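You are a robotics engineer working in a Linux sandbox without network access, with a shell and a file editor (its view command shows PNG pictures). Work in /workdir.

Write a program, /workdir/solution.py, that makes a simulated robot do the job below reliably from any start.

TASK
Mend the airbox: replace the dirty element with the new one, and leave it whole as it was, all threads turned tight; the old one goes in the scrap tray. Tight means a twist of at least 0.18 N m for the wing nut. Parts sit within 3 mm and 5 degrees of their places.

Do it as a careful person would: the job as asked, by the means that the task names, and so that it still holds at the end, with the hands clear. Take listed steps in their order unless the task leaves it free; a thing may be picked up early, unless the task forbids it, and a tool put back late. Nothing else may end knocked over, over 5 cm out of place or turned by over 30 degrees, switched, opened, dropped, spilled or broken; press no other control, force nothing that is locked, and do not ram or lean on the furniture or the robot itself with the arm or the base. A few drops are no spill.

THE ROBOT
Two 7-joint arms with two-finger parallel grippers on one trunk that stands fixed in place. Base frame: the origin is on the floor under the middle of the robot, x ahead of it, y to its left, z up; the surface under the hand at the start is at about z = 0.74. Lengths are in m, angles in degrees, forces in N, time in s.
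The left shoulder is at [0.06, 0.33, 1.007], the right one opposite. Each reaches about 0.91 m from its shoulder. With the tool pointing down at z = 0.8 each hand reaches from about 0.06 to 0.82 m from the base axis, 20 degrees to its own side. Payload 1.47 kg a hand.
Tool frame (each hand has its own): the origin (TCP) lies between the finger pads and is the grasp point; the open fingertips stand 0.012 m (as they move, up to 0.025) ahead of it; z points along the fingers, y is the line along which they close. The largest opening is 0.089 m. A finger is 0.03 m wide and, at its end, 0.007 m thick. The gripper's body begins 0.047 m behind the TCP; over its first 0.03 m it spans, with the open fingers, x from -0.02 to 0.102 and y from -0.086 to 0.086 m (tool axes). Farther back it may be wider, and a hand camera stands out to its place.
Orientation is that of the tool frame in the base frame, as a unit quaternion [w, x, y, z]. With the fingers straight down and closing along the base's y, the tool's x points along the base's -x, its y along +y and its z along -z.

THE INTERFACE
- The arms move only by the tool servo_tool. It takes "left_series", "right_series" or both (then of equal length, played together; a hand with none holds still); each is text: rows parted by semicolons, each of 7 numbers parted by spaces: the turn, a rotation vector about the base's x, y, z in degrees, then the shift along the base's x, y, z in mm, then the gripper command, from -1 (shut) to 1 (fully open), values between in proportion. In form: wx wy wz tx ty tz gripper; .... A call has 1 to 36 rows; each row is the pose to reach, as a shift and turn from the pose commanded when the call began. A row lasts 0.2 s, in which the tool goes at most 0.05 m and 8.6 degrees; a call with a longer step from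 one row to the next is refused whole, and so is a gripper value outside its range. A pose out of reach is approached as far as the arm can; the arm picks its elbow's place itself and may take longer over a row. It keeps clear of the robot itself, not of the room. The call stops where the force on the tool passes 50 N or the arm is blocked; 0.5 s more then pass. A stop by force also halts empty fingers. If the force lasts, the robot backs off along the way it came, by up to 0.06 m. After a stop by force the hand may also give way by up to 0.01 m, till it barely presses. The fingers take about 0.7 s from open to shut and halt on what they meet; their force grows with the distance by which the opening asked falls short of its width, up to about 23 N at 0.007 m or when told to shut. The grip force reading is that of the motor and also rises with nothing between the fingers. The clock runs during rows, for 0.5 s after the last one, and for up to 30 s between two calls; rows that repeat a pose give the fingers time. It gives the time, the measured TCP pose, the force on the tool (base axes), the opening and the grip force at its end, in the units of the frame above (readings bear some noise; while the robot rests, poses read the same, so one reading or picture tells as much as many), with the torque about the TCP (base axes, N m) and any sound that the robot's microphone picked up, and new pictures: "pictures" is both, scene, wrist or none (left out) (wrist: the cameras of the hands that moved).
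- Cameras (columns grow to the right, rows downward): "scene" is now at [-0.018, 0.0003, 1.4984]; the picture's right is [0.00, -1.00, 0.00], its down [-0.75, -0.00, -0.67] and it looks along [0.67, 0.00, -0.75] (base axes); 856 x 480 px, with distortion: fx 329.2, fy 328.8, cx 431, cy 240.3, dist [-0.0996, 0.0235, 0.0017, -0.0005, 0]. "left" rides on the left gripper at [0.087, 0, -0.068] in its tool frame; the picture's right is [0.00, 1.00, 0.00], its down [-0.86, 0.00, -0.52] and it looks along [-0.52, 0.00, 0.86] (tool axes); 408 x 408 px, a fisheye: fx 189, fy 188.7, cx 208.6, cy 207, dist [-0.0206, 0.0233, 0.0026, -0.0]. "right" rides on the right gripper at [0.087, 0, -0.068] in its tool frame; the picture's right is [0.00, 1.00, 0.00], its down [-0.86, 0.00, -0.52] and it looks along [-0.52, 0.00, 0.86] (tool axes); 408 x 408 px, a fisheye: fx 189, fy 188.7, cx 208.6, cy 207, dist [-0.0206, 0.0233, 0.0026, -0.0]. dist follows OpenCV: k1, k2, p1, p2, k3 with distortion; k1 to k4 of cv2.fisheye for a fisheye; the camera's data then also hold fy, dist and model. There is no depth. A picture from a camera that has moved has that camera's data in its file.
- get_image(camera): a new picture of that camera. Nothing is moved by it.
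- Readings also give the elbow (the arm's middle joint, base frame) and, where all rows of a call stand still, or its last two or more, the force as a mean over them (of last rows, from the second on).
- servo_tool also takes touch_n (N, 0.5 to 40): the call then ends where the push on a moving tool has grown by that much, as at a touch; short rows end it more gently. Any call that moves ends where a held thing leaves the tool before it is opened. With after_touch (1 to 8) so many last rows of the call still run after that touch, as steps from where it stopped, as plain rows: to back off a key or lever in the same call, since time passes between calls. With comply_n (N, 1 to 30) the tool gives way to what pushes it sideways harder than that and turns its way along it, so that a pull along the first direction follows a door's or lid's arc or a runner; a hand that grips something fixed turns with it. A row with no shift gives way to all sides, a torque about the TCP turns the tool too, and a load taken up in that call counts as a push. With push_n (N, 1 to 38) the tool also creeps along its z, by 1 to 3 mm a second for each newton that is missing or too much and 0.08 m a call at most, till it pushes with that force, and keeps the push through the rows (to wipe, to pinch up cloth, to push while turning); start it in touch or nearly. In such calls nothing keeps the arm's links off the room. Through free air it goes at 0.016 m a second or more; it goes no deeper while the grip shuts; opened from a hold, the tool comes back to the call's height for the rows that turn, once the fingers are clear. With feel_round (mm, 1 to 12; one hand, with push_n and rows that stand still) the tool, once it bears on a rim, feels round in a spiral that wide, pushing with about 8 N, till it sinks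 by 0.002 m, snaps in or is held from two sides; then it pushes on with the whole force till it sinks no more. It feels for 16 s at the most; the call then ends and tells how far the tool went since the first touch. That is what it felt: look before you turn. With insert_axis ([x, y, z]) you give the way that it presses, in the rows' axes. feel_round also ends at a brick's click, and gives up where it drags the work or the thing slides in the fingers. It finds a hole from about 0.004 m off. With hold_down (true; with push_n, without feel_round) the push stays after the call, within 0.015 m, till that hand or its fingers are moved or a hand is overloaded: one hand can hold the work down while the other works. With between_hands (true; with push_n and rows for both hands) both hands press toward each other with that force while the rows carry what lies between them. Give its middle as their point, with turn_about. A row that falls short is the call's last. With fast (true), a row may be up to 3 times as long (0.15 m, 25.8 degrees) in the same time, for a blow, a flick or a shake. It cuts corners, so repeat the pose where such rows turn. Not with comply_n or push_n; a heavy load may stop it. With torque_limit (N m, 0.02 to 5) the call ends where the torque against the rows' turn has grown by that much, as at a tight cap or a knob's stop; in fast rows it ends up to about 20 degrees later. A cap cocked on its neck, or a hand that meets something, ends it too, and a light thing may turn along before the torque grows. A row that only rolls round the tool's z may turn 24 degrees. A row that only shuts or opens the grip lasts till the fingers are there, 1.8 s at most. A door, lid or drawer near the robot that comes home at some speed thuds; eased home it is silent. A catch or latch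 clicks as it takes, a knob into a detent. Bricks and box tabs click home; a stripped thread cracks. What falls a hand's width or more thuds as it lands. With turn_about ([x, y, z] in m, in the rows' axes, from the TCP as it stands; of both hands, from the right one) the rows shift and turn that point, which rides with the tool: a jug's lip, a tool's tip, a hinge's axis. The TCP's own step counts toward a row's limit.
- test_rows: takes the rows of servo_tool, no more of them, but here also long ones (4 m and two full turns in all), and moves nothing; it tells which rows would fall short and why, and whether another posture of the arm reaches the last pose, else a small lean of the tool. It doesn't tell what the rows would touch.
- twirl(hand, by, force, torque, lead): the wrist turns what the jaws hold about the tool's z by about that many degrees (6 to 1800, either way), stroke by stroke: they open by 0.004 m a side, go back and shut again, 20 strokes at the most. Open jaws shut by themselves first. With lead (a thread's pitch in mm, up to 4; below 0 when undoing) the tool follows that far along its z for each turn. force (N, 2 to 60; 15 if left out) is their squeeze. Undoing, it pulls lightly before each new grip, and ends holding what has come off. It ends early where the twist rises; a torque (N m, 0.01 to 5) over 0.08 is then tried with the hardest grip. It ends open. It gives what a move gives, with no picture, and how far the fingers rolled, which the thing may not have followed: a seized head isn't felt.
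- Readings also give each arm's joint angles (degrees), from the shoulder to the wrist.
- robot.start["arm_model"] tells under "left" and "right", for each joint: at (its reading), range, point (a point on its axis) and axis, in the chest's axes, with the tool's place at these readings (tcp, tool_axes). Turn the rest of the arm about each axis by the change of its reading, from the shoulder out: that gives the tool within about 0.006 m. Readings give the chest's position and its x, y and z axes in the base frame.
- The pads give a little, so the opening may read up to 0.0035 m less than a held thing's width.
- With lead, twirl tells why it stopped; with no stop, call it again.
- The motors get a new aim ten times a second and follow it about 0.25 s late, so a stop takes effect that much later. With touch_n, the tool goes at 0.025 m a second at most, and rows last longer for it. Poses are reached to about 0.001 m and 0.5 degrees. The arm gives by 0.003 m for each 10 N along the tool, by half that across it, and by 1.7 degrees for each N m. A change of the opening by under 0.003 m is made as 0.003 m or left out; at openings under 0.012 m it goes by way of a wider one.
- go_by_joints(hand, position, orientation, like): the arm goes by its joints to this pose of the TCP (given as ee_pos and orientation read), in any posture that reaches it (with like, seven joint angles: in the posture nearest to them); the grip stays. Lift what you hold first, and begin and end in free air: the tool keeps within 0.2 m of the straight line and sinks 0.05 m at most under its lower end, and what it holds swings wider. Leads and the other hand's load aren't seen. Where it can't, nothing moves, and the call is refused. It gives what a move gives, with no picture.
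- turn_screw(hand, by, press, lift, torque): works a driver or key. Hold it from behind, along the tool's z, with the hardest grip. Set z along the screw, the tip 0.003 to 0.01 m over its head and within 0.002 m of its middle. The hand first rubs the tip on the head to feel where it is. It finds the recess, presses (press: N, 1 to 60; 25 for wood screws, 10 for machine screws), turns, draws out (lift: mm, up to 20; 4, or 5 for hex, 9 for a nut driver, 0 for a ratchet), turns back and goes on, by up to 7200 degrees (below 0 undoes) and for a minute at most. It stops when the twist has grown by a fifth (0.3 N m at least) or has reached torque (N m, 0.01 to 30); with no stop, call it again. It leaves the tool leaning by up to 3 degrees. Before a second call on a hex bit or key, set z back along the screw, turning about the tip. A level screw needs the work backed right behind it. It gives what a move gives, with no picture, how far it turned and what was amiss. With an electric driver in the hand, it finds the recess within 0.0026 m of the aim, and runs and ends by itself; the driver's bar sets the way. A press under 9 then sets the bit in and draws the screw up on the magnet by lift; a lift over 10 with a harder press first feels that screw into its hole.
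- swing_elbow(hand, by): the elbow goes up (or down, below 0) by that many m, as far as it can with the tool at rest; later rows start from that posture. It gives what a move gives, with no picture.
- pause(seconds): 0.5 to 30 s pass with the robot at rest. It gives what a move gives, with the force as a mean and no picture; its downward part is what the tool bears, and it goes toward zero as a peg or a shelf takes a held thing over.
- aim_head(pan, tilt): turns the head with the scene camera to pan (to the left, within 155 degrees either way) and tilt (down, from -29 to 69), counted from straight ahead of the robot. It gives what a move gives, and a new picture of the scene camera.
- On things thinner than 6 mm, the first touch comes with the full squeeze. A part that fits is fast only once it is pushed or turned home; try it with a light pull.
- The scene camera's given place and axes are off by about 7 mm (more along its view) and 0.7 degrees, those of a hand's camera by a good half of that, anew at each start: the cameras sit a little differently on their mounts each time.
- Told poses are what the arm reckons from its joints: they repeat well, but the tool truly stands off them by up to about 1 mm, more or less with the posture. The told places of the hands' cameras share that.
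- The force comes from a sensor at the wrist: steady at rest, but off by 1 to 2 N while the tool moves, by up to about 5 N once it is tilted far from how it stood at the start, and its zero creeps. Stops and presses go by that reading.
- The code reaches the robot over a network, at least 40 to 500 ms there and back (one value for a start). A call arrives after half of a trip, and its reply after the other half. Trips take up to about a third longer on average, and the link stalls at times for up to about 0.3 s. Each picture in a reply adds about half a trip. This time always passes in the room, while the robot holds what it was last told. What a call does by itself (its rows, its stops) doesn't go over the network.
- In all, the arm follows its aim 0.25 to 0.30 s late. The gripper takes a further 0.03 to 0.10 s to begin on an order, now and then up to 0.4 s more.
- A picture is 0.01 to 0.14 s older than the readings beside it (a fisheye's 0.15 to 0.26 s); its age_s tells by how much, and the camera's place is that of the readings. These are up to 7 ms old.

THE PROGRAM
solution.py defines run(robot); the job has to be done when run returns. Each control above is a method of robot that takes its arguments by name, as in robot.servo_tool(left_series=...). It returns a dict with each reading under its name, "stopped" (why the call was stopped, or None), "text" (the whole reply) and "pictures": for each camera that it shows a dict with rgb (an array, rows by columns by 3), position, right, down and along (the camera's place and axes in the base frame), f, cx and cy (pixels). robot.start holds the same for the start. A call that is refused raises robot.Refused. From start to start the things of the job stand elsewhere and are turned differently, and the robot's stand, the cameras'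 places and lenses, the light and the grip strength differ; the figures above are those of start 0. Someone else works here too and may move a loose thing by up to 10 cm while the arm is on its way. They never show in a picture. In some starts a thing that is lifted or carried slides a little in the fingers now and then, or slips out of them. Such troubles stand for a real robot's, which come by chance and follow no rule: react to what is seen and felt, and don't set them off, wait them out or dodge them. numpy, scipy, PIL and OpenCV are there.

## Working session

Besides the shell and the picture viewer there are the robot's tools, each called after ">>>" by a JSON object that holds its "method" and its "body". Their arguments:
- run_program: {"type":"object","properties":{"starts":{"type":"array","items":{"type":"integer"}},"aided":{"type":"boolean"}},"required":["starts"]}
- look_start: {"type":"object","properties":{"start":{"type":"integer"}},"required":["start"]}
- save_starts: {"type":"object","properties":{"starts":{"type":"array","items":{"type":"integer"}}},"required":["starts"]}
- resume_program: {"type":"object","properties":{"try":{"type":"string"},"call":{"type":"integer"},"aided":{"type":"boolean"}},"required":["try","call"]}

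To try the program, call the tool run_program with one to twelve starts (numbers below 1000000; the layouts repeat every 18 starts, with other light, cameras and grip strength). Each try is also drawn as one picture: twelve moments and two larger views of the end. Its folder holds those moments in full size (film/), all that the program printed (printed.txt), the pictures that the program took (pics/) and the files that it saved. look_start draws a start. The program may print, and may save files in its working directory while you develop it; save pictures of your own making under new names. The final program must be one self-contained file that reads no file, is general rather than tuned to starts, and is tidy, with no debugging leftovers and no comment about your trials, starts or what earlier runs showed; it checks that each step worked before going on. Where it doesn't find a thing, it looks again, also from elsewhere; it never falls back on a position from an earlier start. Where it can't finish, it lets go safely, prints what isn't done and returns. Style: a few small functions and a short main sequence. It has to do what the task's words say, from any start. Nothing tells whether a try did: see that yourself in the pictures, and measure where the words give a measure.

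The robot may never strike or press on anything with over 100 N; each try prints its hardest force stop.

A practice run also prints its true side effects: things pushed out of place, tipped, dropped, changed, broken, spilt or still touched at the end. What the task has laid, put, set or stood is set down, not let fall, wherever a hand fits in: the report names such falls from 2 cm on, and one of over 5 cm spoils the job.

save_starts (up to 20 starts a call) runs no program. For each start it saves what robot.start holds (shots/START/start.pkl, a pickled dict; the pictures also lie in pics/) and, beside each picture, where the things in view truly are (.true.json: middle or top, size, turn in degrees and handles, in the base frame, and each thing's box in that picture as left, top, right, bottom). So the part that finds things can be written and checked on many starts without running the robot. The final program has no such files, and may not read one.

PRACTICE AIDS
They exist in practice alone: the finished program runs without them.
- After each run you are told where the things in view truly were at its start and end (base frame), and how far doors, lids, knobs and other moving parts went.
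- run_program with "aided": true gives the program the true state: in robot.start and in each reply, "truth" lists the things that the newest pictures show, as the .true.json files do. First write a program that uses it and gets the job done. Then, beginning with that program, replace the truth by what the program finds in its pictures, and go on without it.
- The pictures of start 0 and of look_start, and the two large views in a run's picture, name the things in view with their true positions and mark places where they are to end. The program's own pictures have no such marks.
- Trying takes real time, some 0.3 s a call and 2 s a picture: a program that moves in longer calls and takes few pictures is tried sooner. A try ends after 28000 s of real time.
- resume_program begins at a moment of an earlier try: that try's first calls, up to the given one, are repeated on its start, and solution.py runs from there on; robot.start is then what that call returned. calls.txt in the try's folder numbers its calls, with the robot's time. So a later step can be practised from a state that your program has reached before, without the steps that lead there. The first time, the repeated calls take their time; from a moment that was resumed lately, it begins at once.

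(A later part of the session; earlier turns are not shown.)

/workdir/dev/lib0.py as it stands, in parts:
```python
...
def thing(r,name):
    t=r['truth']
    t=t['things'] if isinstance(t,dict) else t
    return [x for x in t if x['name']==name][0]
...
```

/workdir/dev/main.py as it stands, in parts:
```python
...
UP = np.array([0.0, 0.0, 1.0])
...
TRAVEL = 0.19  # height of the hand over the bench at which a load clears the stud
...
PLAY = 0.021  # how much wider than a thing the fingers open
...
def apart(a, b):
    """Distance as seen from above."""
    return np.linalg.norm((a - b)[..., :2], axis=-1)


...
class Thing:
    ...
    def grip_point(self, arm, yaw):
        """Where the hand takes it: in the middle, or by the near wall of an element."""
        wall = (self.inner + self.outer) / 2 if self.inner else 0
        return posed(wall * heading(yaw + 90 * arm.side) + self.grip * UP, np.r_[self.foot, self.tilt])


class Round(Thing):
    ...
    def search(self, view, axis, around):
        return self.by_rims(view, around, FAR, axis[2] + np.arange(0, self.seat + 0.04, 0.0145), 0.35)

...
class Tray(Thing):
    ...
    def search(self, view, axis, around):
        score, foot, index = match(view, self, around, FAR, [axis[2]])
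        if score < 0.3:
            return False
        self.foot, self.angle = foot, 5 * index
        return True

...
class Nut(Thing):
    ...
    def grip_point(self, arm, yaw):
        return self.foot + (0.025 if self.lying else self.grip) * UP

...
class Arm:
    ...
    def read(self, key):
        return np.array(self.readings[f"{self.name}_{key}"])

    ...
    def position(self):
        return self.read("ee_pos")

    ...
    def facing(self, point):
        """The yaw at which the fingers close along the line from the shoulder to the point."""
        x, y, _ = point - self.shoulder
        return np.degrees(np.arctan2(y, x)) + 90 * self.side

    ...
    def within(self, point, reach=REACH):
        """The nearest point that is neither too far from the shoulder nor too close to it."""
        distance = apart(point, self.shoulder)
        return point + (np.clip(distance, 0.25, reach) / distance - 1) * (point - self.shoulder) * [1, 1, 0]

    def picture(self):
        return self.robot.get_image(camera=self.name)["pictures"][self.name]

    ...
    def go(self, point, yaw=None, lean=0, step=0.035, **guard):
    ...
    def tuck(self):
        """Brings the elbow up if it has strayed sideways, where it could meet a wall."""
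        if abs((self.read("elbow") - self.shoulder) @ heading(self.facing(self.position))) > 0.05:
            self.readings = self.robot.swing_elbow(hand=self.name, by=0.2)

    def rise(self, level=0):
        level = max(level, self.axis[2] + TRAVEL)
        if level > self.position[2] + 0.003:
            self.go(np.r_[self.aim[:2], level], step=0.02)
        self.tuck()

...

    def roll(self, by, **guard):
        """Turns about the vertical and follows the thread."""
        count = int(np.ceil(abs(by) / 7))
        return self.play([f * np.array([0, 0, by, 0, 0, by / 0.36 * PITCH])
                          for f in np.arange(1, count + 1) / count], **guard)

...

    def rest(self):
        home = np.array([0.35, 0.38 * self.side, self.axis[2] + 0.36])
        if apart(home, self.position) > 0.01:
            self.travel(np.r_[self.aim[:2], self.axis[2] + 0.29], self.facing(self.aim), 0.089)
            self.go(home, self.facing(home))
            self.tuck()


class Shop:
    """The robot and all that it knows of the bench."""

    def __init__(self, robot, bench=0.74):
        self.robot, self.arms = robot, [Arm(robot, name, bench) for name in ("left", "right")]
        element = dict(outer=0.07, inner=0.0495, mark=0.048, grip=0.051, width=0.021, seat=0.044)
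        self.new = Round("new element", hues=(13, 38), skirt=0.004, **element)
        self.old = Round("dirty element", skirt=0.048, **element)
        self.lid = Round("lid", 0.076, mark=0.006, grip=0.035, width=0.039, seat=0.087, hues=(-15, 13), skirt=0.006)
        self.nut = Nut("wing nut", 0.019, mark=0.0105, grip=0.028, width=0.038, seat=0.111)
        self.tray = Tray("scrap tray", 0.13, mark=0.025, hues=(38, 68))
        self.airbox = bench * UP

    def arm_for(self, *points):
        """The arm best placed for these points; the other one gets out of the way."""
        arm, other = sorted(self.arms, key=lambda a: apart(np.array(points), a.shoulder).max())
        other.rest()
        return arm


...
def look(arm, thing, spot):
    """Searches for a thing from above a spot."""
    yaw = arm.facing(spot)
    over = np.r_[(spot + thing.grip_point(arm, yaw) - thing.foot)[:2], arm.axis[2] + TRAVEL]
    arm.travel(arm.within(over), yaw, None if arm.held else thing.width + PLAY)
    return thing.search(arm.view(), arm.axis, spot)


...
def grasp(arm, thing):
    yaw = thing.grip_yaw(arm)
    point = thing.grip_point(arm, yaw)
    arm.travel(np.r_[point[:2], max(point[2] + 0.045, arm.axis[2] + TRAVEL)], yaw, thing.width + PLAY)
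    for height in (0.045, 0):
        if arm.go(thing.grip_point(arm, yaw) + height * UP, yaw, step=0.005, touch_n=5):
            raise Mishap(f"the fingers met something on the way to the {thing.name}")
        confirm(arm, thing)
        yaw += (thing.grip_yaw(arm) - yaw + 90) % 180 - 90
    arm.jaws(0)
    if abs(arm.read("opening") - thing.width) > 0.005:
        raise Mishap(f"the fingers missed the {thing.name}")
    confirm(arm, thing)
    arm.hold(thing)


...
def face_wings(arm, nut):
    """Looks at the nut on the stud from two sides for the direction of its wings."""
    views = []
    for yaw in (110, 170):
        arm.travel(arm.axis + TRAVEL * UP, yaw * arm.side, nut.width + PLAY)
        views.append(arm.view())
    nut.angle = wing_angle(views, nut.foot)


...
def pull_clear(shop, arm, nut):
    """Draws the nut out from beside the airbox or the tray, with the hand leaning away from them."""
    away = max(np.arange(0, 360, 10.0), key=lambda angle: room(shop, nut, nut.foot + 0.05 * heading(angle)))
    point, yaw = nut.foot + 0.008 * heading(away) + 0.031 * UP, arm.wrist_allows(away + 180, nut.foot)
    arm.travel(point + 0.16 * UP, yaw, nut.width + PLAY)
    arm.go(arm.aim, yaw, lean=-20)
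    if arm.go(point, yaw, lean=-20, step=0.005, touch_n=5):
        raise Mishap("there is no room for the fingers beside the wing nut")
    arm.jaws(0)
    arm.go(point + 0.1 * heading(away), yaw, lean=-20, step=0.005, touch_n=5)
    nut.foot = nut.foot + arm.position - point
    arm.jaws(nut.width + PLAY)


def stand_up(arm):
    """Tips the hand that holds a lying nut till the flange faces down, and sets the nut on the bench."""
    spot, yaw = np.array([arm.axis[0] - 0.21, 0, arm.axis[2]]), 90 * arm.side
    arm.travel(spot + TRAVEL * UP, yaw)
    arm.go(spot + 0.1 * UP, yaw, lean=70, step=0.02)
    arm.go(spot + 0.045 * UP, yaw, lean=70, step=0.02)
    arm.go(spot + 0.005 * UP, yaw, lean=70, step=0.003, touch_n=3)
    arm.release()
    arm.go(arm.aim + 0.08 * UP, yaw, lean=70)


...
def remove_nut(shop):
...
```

```bash
cd /workdir; python3 - <<'E'
s=open('dev/main.py').read()
def rep(a,b):
    global s
    assert s.count(a)==1,(s.count(a),a); s=s.replace(a,b)
def between(a,b,new):
    global s
    i=s.index(a); j=s.index(b,i); s=s[:i]+new+s[j:]
between("    def rise(self","    def roll(",'''    def rise(self):
        if self.position[2] < self.axis[2] + TRAVEL - 0.003:
            self.go(self.over(self.aim), step=0.02)
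        self.tuck()

    def travel(self, point, yaw, opening=None):
        """Up, across and down to the point."""
        self.rise()
        self.opening = opening or self.opening
        self.go(np.maximum(point, self.over(point)), yaw, step=0.02 if self.held else 0.035)
        self.tuck()
        if point[2] < self.position[2] - 0.003:
            self.go(point, yaw, step=0.025)

''')
rep('''    def picture(self):''','''    def over(self, point, height=TRAVEL):
        return np.r_[point[:2], self.axis[2] + height]

    def picture(self):''')
between("    def rest(self):","class Shop",'''    def rest(self):
        home = self.over([0.35, 0.38 * self.side], 0.36)
        if apart(home, self.position) > 0.01:
            self.travel(self.over(self.within(self.aim, 0.55), 0.29), self.facing(self.aim), 0.089)
            self.travel(home, self.facing(home))


''')
rep('''    over = np.r_[(spot + thing.grip_point(arm, yaw) - thing.foot)[:2], arm.axis[2] + TRAVEL]
''','''    over = arm.over(spot + thing.grip_point(arm, yaw) - thing.foot)
''')
rep('''    point = thing.grip_point(arm, yaw)
    arm.travel(np.r_[point[:2], max(point[2] + 0.045, arm.axis[2] + TRAVEL)], yaw, thing.width + PLAY)
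''','''    arm.travel(arm.over(thing.grip_point(arm, yaw)), yaw, thing.width + PLAY)
''')
rep("arm.travel(arm.axis + TRAVEL * UP, yaw * arm.side","arm.travel(arm.over(arm.axis), yaw * arm.side")
rep("arm.travel(point + 0.16 * UP, yaw, nut.width + PLAY)","arm.travel(arm.over(point), yaw, nut.width + PLAY)")
rep("arm.travel(spot + TRAVEL * UP, yaw)","arm.travel(arm.over(spot), yaw)")
open('dev/main.py','w').write(s)
E
python3 - <<'E'
import glob,re
for f in sorted(glob.glob('/workdir/runs/02[5678]_*/log.txt')):
    T=open(f).read(); ay=float(re.findall(r'-?\d+\.\d*',re.search('STEP remove_nut.*',T).group())[1])
    e=[int(m) for m in re.findall(r'^\d+ l .* ey (-?\d+)',T,re.M)]; t=[float(re.findall(r'-?\d+\.\d*',m)[1]) for m in re.findall('TUCK left.*',T)]
    tz=[float(x) for x in re.findall(r'Tz (-?[\d.]+)',T)]
    print(f.split('/')[-2],'airbox y',ay,'max elbow y',max(e+t),'gap to wall',round(ay+700-max(e+t)),'max Tz',max(tz))
E
cat dev/main.py dev/harness.py > solution.py; awk 'length>120' dev/main.py
```

```text
025_start25 airbox y 48.7 max elbow y 396 gap to wall 353 max Tz 0.45
025_start26 airbox y 101.4 max elbow y 414.0 gap to wall 387 max Tz 0.02
025_start28 airbox y -0.4 max elbow y 404.2 gap to wall 295 max Tz 0.42
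025_start29 airbox y -48.7 max elbow y 404.4 gap to wall 247 max Tz 0.5
025_start34 airbox y 0.5 max elbow y 436.2 gap to wall 264 max Tz 0.46
025_start41 airbox y -100.2 max elbow y 372.1 gap to wall 228 max Tz 0.43
026_start1 airbox y -101.3 max elbow y 366.1 gap to wall 233 max Tz 0.53
026_start16 airbox y 1.0 max elbow y 440 gap to wall 261 max Tz 0.03
026_start23 airbox y -101.4 max elbow y 369 gap to wall 230 max Tz 0.16
026_start26 airbox y 101.3 max elbow y 414.0 gap to wall 387 max Tz 0.31
026_start6 airbox y 100.0 max elbow y 451.1 gap to wall 349 max Tz 0.03
027_start1 airbox y -101.3 max elbow y 366.1 gap to wall 233 max Tz 0.57
027_start16 airbox y 1.0 max elbow y 440 gap to wall 261 max Tz 0.03
027_start23 airbox y -101.2 max elbow y 369.2 gap to wall 230 max Tz 0.52
027_start26 airbox y 101.5 max elbow y 414.0 gap to wall 388 max Tz 0.01
027_start6 airbox y 99.9 max elbow y 451.1 gap to wall 349 max Tz 0.08
028_start36 airbox y 49.6 max elbow y 502.0 gap to wall 248 max Tz 0.43
028_start37 airbox y -100.1 max elbow y 400 gap to wall 200 max Tz 0.53
028_start38 airbox y -1.8 max elbow y 406 gap to wall 292 max Tz 0.6
028_start39 airbox y 99.8 max elbow y 462.1 gap to wall 338 max Tz 0.43
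028_start40 airbox y 49.6 max elbow y 442.2 gap to wall 307 max Tz 0.43
028_start42 airbox y 99.0 max elbow y 517.8 gap to wall 281 max Tz 0.42
028_start44 airbox y 101.8 max elbow y 432.9 gap to wall 369 max Tz 0.45
028_start45 airbox y 101.3 max elbow y 502.0 gap to wall 299 max Tz 0.44
028_start48 airbox y 51.2 max elbow y 511.0 gap to wall 240 max Tz 0.41
028_start49 airbox y 50.2 max elbow y 473 gap to wall 277 max Tz 0.43
028_start50 airbox y 99.7 max elbow y 504.9 gap to wall 295 max Tz 0.45
028_start51 airbox y -50.6 max elbow y 375 gap to wall 274 max Tz 0.45
```

```bash
cd /workdir; for r in 028_start37 028_start38 027_start1 025_start29; do echo $r; grep -n -B1 -A1 'Tz -\?0\.[5-9]' runs/$r/log.txt | sed 's/  */ /g' | cut -c1-170 | head -9; done; grep -il 'crack' runs/*/log.txt runs/*/calls.txt 2>/dev/null | head
```

```text
028_start37
35-72 r [ 624.7 -100.2 889.4] d [0. 0.3 0.1] yaw -92 op 60.2 F [-0.4 0.2 -0.1] Tz 0.01 J7 -61.9 ey -274 [] 
36:73 r [ 624.9 -100.2 889.3] d [0.2 0.3 0. ] yaw -91 op 4.5 F [0.6 0. 0. ] Tz 0.53 J7 -62.8 ey -275 [] 
37-75 r [ 625. -100.2 889.4] d [0.3 0.3 0. ] yaw -60 op 3.8 F [-0.1 0. -0.2] Tz -0.01 J7 -92.5 ey -281 [] 
028_start38
31-72 r [575. -0.1 889.1] d [ 0. -0.4 -0.3] yaw -92 op 60.1 F [-0.5 0.6 0.2] Tz 0.0 J7 -52.8 ey -232 [] 
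32:73 r [575.3 -0.1 888.9] d [ 0.3 -0.4 -0.5] yaw -91 op 4.3 F [1. 0.2 0.1] Tz 0.6 J7 -53.8 ey -233 [] 
33-75 r [575.8 -0.1 889. ] d [ 0.8 -0.4 -0.5] yaw -60 op 4.0 F [ 2.7 1.2 -0.4] Tz -0.02 J7 -82.9 ey -241 [] 
027_start1
29-76 r [624.2 -99.9 889.7] d [-0.1 0.1 0.5] yaw -92 op 60.1 F [0. 0.5 0. ] Tz 0.0 J7 -65.5 ey -258 [] nut z 0.861 yaw -90.0 
30:78 r [624.9 -99.9 889.1] d [ 0.6 0.1 -0.1] yaw -91 op 4.3 F [ 2.7 0.4 -0.3] Tz 0.57 J7 -66.3 ey -258 [] nut z 0.861 yaw -90.0 
31-80 r [625. -99.9 889.1] d [ 0.7 0.1 -0.2] yaw -60 op 4.1 F [ 3.5 0.6 -0.1] Tz -0.03 J7 -96.0 ey -264 [] nut z 0.862 yaw -60.0 
025_start29
34-72 r [576.1 -51.1 888.2] d [ 0.1 -0.1 -0.5] yaw -92 op 60.0 F [-0.3 0.1 0.2] Tz 0.0 J7 -55.7 ey -263 [] 
35:74 r [575.2 -51.4 888.3] d [-0.8 -0.4 -0.4] yaw -91 op 4.3 F [-2. 0.4 0. ] Tz 0.5 J7 -56.5 ey -263 [] 
36-76 r [575.6 -51.2 888.3] d [-0.4 -0.2 -0.5] yaw -60 op 4.1 F [ 0.1 0.4 -0.3] Tz -0.02 J7 -86.2 ey -268 [] 
```

>>> {"method": "run_program", "body": {"starts": [53,54,55,59,61,64,65,70,73,77,80,87]}}

```text
start 53: the program ran to its end; ended at 636 s after 288 calls; force stops 0; side effects: none; picture: runs/029_start53/film.png
truly, at the start (base frame, m): new element middle [0.472, 0.186, 0.764], turned 167.0 degrees; airbox lid middle [0.575, 0.0, 0.839], turned -90.0 degrees; wing nut middle [0.575, 0.0, 0.861], turned -90.0 degrees; dirty element middle [0.575, 0.0, 0.808], turned -90.0 degrees; scrap tray top [0.595, -0.26, 0.744], turned -90.0 degrees; scrap tray middle [0.595, -0.26, 0.755], turned -90.0 degrees
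truly, at the end (base frame, m): new element middle [0.575, 0.0, 0.808], turned 156.0 degrees; airbox lid middle [0.575, -0.001, 0.839], turned -93.0 degrees; wing nut middle [0.575, 0.0, 0.861], turned -155.0 degrees; dirty element middle [0.596, -0.262, 0.768], turned -116.0 degrees; scrap tray top [0.595, -0.26, 0.744], turned -90.0 degrees; scrap tray middle [0.595, -0.26, 0.755], turned -90.0 degrees
Trying again: the lid slipped out of the fingers
The airbox is mended.

start 54: the program ran to its end; ended at 730 s after 307 calls; force stops 0; side effects: none; picture: runs/029_start54/film.png
truly, at the start (base frame, m): new element middle [0.581, 0.298, 0.764], turned -45.0 degrees; airbox lid middle [0.675, 0.05, 0.839], turned -90.0 degrees; wing nut middle [0.675, 0.05, 0.861], turned -90.0 degrees; dirty element middle [0.675, 0.05, 0.808], turned -90.0 degrees; scrap tray top [0.695, -0.21, 0.744], turned -90.0 degrees
truly, at the end (base frame, m): new element middle [0.675, 0.049, 0.808], turned -66.0 degrees; airbox lid middle [0.674, 0.05, 0.839], turned -90.0 degrees; wing nut middle [0.675, 0.05, 0.861], turned 145.0 degrees; dirty element middle [0.697, -0.211, 0.768], turned -111.0 degrees; scrap tray top [0.695, -0.21, 0.744], turned -90.0 degrees
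Trying again: the wing nut is not where it was
The airbox is mended.

start 55: the program ran to its end; ended at 738 s after 277 calls; force stops 0; side effects: none; picture: runs/029_start55/film.png
truly, at the start (base frame, m): new element middle [0.628, 0.08, 0.764], turned -70.0 degrees; airbox lid middle [0.625, -0.1, 0.839], turned -90.0 degrees; wing nut middle [0.625, -0.1, 0.861], turned -90.0 degrees; dirty element middle [0.625, -0.1, 0.808], turned -90.0 degrees; scrap tray top [0.645, -0.36, 0.744], turned -90.0 degrees; scrap tray middle [0.645, -0.36, 0.755], turned -90.0 degrees
truly, at the end (base frame, m): new element middle [0.626, -0.1, 0.808], turned -84.0 degrees; airbox lid middle [0.625, -0.101, 0.839], turned -91.0 degrees; wing nut middle [0.625, -0.1, 0.861], turned -157.0 degrees; dirty element middle [0.645, -0.36, 0.768], turned -115.0 degrees; scrap tray top [0.645, -0.36, 0.744], turned -90.0 degrees
The airbox is mended.

start 59: the program ran to its end; ended at 644 s after 268 calls; force stops 0; side effects: none; picture: runs/029_start59/film.png
truly, at the start (base frame, m): new element middle [0.569, 0.103, 0.764], turned -56.0 degrees; airbox lid middle [0.575, -0.1, 0.839], turned -90.0 degrees; wing nut middle [0.575, -0.1, 0.861], turned -90.0 degrees; dirty element middle [0.575, -0.1, 0.808], turned -90.0 degrees; scrap tray top [0.595, -0.36, 0.744], turned -90.0 degrees; scrap tray middle [0.595, -0.36, 0.755], turned -90.0 degrees
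truly, at the end (base frame, m): new element middle [0.576, -0.1, 0.808], turned -73.0 degrees; airbox lid middle [0.575, -0.1, 0.839], turned -90.0 degrees; wing nut middle [0.575, -0.1, 0.861], turned -156.0 degrees; dirty element middle [0.595, -0.359, 0.768], turned -119.0 degrees; scrap tray top [0.595, -0.36, 0.744], turned -90.0 degrees; scrap tray middle [0.595, -0.36, 0.755], turned -90.0 degrees
The airbox is mended.

start 61: the program ran to its end; ended at 601 s after 270 calls; force stops 0; side effects: none; picture: runs/029_start61/film.png
truly, at the start (base frame, m): new element middle [0.594, 0.281, 0.764], turned -97.0 degrees; airbox lid middle [0.625, 0.05, 0.839], turned -90.0 degrees; wing nut middle [0.625, 0.05, 0.861], turned -90.0 degrees; dirty element middle [0.625, 0.05, 0.808], turned -90.0 degrees; scrap tray top [0.645, -0.21, 0.744], turned -90.0 degrees
truly, at the end (base frame, m): new element middle [0.626, 0.05, 0.808], turned -119.0 degrees; airbox lid middle [0.624, 0.05, 0.839], turned -89.0 degrees; wing nut middle [0.625, 0.05, 0.861], turned 143.0 degrees; dirty element middle [0.645, -0.21, 0.768], turned -112.0 degrees; scrap tray top [0.645, -0.21, 0.744], turned -90.0 degrees
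The airbox is mended.

start 64: the program ran to its end; ended at 612 s after 272 calls; force stops 0; side effects: none; picture: runs/029_start64/film.png
truly, at the start (base frame, m): new element middle [0.476, 0.224, 0.764], turned 98.0 degrees; airbox lid middle [0.575, 0.0, 0.839], turned -90.0 degrees; wing nut middle [0.575, 0.0, 0.861], turned -90.0 degrees; dirty element middle [0.575, 0.0, 0.808], turned -90.0 degrees; scrap tray top [0.595, -0.26, 0.744], turned -90.0 degrees; scrap tray middle [0.595, -0.26, 0.755], turned -90.0 degrees
truly, at the end (base frame, m): new element middle [0.576, 0.0, 0.808], turned 78.0 degrees; airbox lid middle [0.575, 0.0, 0.839], turned -87.0 degrees; wing nut middle [0.575, 0.0, 0.861], turned 142.0 degrees; dirty element middle [0.595, -0.259, 0.768], turned -115.0 degrees; scrap tray top [0.595, -0.26, 0.744], turned -90.0 degrees; scrap tray middle [0.595, -0.26, 0.755], turned -90.0 degrees
The airbox is mended.

start 65: the program ran to its end; ended at 712 s after 276 calls; force stops 0; side effects: none; picture: runs/029_start65/film.png
truly, at the start (base frame, m): new element middle [0.591, 0.254, 0.764], turned -47.0 degrees; airbox lid middle [0.575, -0.05, 0.839], turned -90.0 degrees; wing nut middle [0.575, -0.05, 0.861], turned -90.0 degrees; dirty element middle [0.575, -0.05, 0.808], turned -90.0 degrees; scrap tray top [0.595, -0.31, 0.744], turned -90.0 degrees
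truly, at the end (base frame, m): new element middle [0.576, -0.05, 0.808], turned -77.0 degrees; airbox lid middle [0.575, -0.05, 0.839], turned -92.0 degrees; wing nut middle [0.575, -0.05, 0.861], turned -153.0 degrees; dirty element middle [0.592, -0.309, 0.768], turned -114.0 degrees; scrap tray top [0.595, -0.31, 0.744], turned -90.0 degrees; scrap tray middle [0.595, -0.31, 0.755], turned -90.0 degrees
The airbox is mended.

start 70: the program ran to its end; ended at 649 s after 274 calls; force stops 0; side effects: none; picture: runs/029_start70/film.png
truly, at the start (base frame, m): new element middle [0.483, 0.215, 0.764], turned -33.0 degrees; airbox lid middle [0.575, 0.0, 0.839], turned -90.0 degrees; wing nut middle [0.575, 0.0, 0.861], turned -90.0 degrees; dirty element middle [0.575, 0.0, 0.808], turned -90.0 degrees; scrap tray top [0.595, -0.26, 0.744], turned -90.0 degrees; scrap tray middle [0.595, -0.26, 0.755], turned -90.0 degrees
truly, at the end (base frame, m): new element middle [0.576, 0.0, 0.808], turned -51.0 degrees; airbox lid middle [0.576, 0.0, 0.839], turned -93.0 degrees; wing nut middle [0.575, 0.0, 0.861], turned 75.0 degrees; dirty element middle [0.595, -0.261, 0.768], turned -117.0 degrees; scrap tray top [0.595, -0.26, 0.744], turned -90.0 degrees; scrap tray middle [0.595, -0.26, 0.755], turned -90.0 degrees
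The airbox is mended.

start 73: the program ran to its end; ended at 668 s after 265 calls; force stops 0; side effects: none; picture: runs/029_start73/film.png
truly, at the start (base frame, m): new element middle [0.628, 0.079, 0.764], turned -70.0 degrees; airbox lid middle [0.625, -0.1, 0.839], turned -90.0 degrees; wing nut middle [0.625, -0.1, 0.861], turned -90.0 degrees; dirty element middle [0.625, -0.1, 0.808], turned -90.0 degrees; scrap tray top [0.645, -0.36, 0.744], turned -90.0 degrees; scrap tray middle [0.645, -0.36, 0.755], turned -90.0 degrees
truly, at the end (base frame, m): new element middle [0.626, -0.101, 0.808], turned -82.0 degrees; airbox lid middle [0.626, -0.1, 0.839], turned -90.0 degrees; wing nut middle [0.625, -0.1, 0.861], turned -7.0 degrees; dirty element middle [0.643, -0.36, 0.768], turned -111.0 degrees; scrap tray top [0.645, -0.36, 0.744], turned -90.0 degrees
Trying again: the wing nut slipped out of the fingers
The airbox is mended.

start 77: the program ran to its end; ended at 673 s after 267 calls; force stops 0; side effects: none; picture: runs/029_start77/film.png
truly, at the start (base frame, m): new element middle [0.569, 0.103, 0.764], turned -56.0 degrees; airbox lid middle [0.575, -0.1, 0.839], turned -90.0 degrees; wing nut middle [0.575, -0.1, 0.861], turned -90.0 degrees; dirty element middle [0.575, -0.1, 0.808], turned -90.0 degrees; scrap tray top [0.595, -0.36, 0.744], turned -90.0 degrees; scrap tray middle [0.595, -0.36, 0.755], turned -90.0 degrees
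truly, at the end (base frame, m): new element middle [0.576, -0.101, 0.808], turned -70.0 degrees; airbox lid middle [0.575, -0.101, 0.839], turned -90.0 degrees; wing nut middle [0.575, -0.1, 0.861], turned -156.0 degrees; dirty element middle [0.594, -0.361, 0.768], turned -118.0 degrees; scrap tray top [0.595, -0.36, 0.744], turned -90.0 degrees; scrap tray middle [0.595, -0.36, 0.755], turned -90.0 degrees
The airbox is mended.

start 80: the program ran to its end; ended at 615 s after 279 calls; force stops 0; side effects: none; picture: runs/029_start80/film.png
truly, at the start (base frame, m): new element middle [0.729, 0.397, 0.764], turned -30.0 degrees; airbox lid middle [0.675, 0.1, 0.839], turned -90.0 degrees; wing nut middle [0.675, 0.1, 0.861], turned -90.0 degrees; dirty element middle [0.675, 0.1, 0.808], turned -90.0 degrees; scrap tray top [0.695, -0.16, 0.744], turned -90.0 degrees
truly, at the end (base frame, m): new element middle [0.675, 0.1, 0.808], turned -53.0 degrees; airbox lid middle [0.676, 0.1, 0.839], turned -90.0 degrees; wing nut middle [0.675, 0.1, 0.861], turned 144.0 degrees; dirty element middle [0.695, -0.161, 0.768], turned -109.0 degrees; scrap tray top [0.695, -0.16, 0.744], turned -90.0 degrees
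Trying again: the new element has moved
The airbox is mended.

start 87: the program ran to its end; ended at 604 s after 277 calls; force stops 0; side effects: none; picture: runs/029_start87/film.png
truly, at the start (base frame, m): new element middle [0.628, 0.163, 0.764], turned -21.0 degrees; airbox lid middle [0.575, -0.05, 0.839], turned -90.0 degrees; wing nut middle [0.575, -0.05, 0.861], turned -90.0 degrees; dirty element middle [0.575, -0.05, 0.808], turned -90.0 degrees; scrap tray top [0.595, -0.31, 0.744], turned -90.0 degrees; scrap tray middle [0.595, -0.31, 0.755], turned -90.0 degrees
truly, at the end (base frame, m): new element middle [0.576, -0.05, 0.808], turned -40.0 degrees; airbox lid middle [0.575, -0.05, 0.839], turned -91.0 degrees; wing nut middle [0.575, -0.05, 0.861], turned -156.0 degrees; dirty element middle [0.595, -0.308, 0.768], turned -115.0 degrees; scrap tray top [0.595, -0.31, 0.744], turned -90.0 degrees; scrap tray middle [0.595, -0.31, 0.755], turned -90.0 degrees
Trying again: the wing nut has moved
The airbox is mended.
```

```bash
cd /workdir; cmp <(cat dev/main.py dev/harness.py) solution.py && echo same; for d in runs/029_*; do n=$(grep -n 'STEP withdraw' $d/log.txt | cut -d: -f1); echo $(basename $d) $(sed -n "$((n-2))p" $d/log.txt | sed 's/  */ /g' | cut -c1-120); done; r=029_start54; grep -n 'STEP\|MISHAP\|SEE wing' runs/$r/log.txt | sed 's/  */ /g' | cut -c1-150; r=029_start73; echo; grep -n 'STEP\|MISHAP\|SEE wing' runs/$r/log.txt | sed 's/  */ /g' | cut -c1-150
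```

```text
same
029_start53 626 r [575.7 0. 889.1] d [0. 0. 0.] yaw -156 op 4.3 F [1. 0. 0.1] Tz 0.41 J7 6.1 ey -212 []
029_start54 721 l [673.9 50. 889.8] d [0.1 0.1 0. ] yaw 144 op 4.4 F [-0.5 0. -0.2] Tz 0.42 J7 -8.5 ey 237 []
029_start55 726 r [625.2 -99.3 889.7] d [0. 0. 0.] yaw -157 op 4.3 F [-1.7 -0.2 0.7] Tz 0.45 J7 1.3 ey -263 []
029_start59 635 r [575.4 -99.8 889.3] d [0. 0. 0.] yaw -157 op 4.5 F [-0.9 -1.2 1.5] Tz 0.45 J7 3.2 ey -273 []
029_start61 592 l [624.7 50.8 888.9] d [0.1 0.1 0. ] yaw 142 op 4.4 F [ 0.8 -1. 0. ] Tz 0.51 J7 -9.2 ey 248 []
029_start64 603 l [575. -0.4 889.5] d [0. 0. 0.] yaw 141 op 4.4 F [ 0.7 -0.5 1.4] Tz 0.49 J7 -2.9 ey 240 []
029_start65 700 r [576.6 -52. 887.9] d [ 0. -0.1 0. ] yaw -154 op 4.4 F [-0.6 -0.5 1.1] Tz 0.41 J7 -1.4 ey -228 []
029_start70 641 r [574.7 -0.3 888.1] d [0.1 0. 0. ] yaw -105 op 4.3 F [0.6 0.2 0. ] Tz 0.44 J7 -41.3 ey -226 []
029_start73 658 r [ 625.2 -100.8 888.4] d [0. 0.1 0. ] yaw -188 op 4.5 F [-0.9 -0.1 0.5] Tz 0.44 J7 31.0 ey -260 []
029_start77 662 r [574.3 -99.9 889.2] d [0. 0.1 0. ] yaw -157 op 4.3 F [1. 0.8 0.3] Tz 0.42 J7 -2.2 ey -251 []
029_start80 608 l [674.2 99.8 888.7] d [0. 0.1 0. ] yaw 144 op 4.4 F [ 1.3 -0.4 0.1] Tz 0.44 J7 -13.4 ey 259 []
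029_start87 596 r [575.5 -50.4 889.1] d [0. 0. 0.] yaw -157 op 4.5 F [-0.6 0.6 1.7] Tz 0.43 J7 5.8 ey -249 []
1:STEP survey [array([ 0., 0., 740.]), array([ 0., 0., 740.])] None
28:STEP remove_nut [array([675. , 48.1, 740.5]), array([676.3, 48.7, 740.5])] [[np.float64(-0.00143), np.float64(-0.00044), np.float64(-0.00961), np.f
105: SEE wing nut False search q 1.25 0.45 0.34 0.12 -0.06 -0.01 0.12 [448.5 -97.3 739.9] lean 0.0 ang 240 None
107: SEE wing nut False search q 1.12 0.34 0.28 0.10 -0.04 -0.03 0.20 [448.5 -97.3 739.9] lean 0.0 ang 240 None
109: SEE wing nut True search q 1.86 0.36 0.29 0.36 [448.4 -99.9 740.5] lean 0.0 ang 150 None
111: SEE wing nut False search q 1.34 0.51 0.30 0.25 -0.05 -0.05 0.25 [448.4 -99.9 740.5] lean 0.0 ang 150 None
113: SEE wing nut False search q 0.79 -0.06 -0.04 0.08 [448.4 -99.9 740.5] lean 0.0 ang 150 None
115: SEE wing nut False search q 0.82 0.00 0.00 0.01 [448.4 -99.9 740.5] lean 0.0 ang 150 None
117: SEE wing nut False search q 0.83 -0.01 0.00 0.17 [448.4 -99.9 740.5] lean 0.0 ang 150 None
119: SEE wing nut True search q 1.89 0.37 0.37 0.34 [448.7 -99.5 740.5] lean 0.0 ang 150 None
121: SEE wing nut False search q 1.28 0.54 0.30 0.26 -0.05 -0.01 0.26 [448.7 -99.5 740.5] lean 0.0 ang 150 None
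123: SEE wing nut False search q 1.96 0.51 0.28 0.30 -0.17 -0.01 0.30 [448.7 -99.5 740.5] lean 0.0 ang 150 None
125: SEE wing nut False search q 0.79 -0.63 -0.02 0.00 [448.7 -99.5 740.5] lean 0.0 ang 150 None
126:MISHAP the wing nut is not where it was
129: SEE wing nut True search q 1.34 0.43 0.44 [450. -96.3 740.5] lean 0.0 ang 320 LYING None
130:STEP remove_lid [array([674.9, 49.7, 740.5]), array([676.3, 48.7, 740.5])] [450. -96.3 740.5]
150:STEP scrap_element [array([674.9, 49.7, 740.5]), array([676.3, 48.7, 740.5])] [450. -96.3 740.5]
176:STEP fit [array([674.9, 49.7, 740.5]), array([676.3, 48.7, 740.5])] [450. -96.3 740.5]
197:STEP fit [array([674.9, 49.7, 740.5]), array([676.3, 48.7, 740.5])] [450. -96.3 740.5]
218:STEP fasten_nut [array([674.9, 49.7, 740.5]), array([676.3, 48.7, 740.5])] [450. -96.3 740.5]
220: SEE wing nut False search q 1.35 0.48 0.35 0.25 -0.06 -0.02 0.25 [450. -96.3 740.5] lean 0.0 ang 320 LYING None
222: SEE wing nut False search q 0.97 0.38 0.28 0.13 -0.04 -0.03 0.21 [450. -96.3 740.5] lean 0.0 ang 320 LYING None
224: SEE wing nut True search q 1.72 0.34 0.31 0.34 [448.2 -99.7 740.5] lean 0.0 ang 150 None
226: SEE wing nut True search q 1.34 0.48 0.33 0.31 [448. -99. 740.5] lean 0.0 ang 150 None
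229: SEE wing nut True check q 0.64 [447.7 -98.4 740.5] lean 0.0 ang 150 None
231: SEE wing nut True check q 0.69 [447.9 -97.8 740.5] lean 0.0 ang 150 None
233: SEE wing nut True check q 0.67 [447.7 -97.8 740.5] lean 0.0 ang 148 None
296:STEP withdraw [array([674.9, 49.5, 740.5]), array([676.3, 48.7, 740.5])] [674.9 49.5 851.5]

1:STEP survey [array([ 0., 0., 740.]), array([ 0., 0., 740.])] None
26:STEP remove_nut [array([624.5, -99.4, 739.8]), array([ 625.3, -100.5, 739.8])] [[np.float64(0.00156), np.float64(-0.00228), np.float64(-0.00301), n
95:MISHAP the wing nut slipped out of the fingers
99: SEE wing nut True search q 1.34 0.47 0.34 0.52 [436.9 23.7 739.8] lean 0.0 ang 44 None
101: SEE wing nut True search q 1.54 0.55 0.36 0.58 [436.8 24. 739.8] lean 0.0 ang 46 None
102:STEP remove_lid [array([624.5, -99.4, 739.8]), array([ 625.1, -101. , 739.8])] [436.8 24. 739.8]
120:STEP scrap_element [array([624.5, -99.4, 739.8]), array([ 625.1, -101. , 739.8])] [436.8 24. 739.8]
142:STEP fit [array([624.5, -99.4, 739.8]), array([ 625.1, -101. , 739.8])] [436.8 24. 739.8]
161:STEP fit [array([624.5, -99.4, 739.8]), array([ 625.1, -101. , 739.8])] [436.8 24. 739.8]
180:STEP fasten_nut [array([624.5, -99.4, 739.8]), array([ 625.1, -101. , 739.8])] [436.8 24. 739.8]
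182: SEE wing nut True search q 1.39 0.59 0.36 0.62 [436.5 24.1 739.8] lean 0.0 ang 46 None
185: SEE wing nut True check q 0.74 [437.3 23.9 739.8] lean 0.0 ang 44 None
187: SEE wing nut True check q 0.75 [436.9 24. 739.8] lean 0.0 ang 138 None
189: SEE wing nut True check q 0.77 [437.3 24.4 739.8] lean 0.0 ang 42 None
254:STEP withdraw [array([624.5, -99.4, 739.8]), array([ 625.2, -101. , 739.8])] [ 625.2 -101. 850.7]
```

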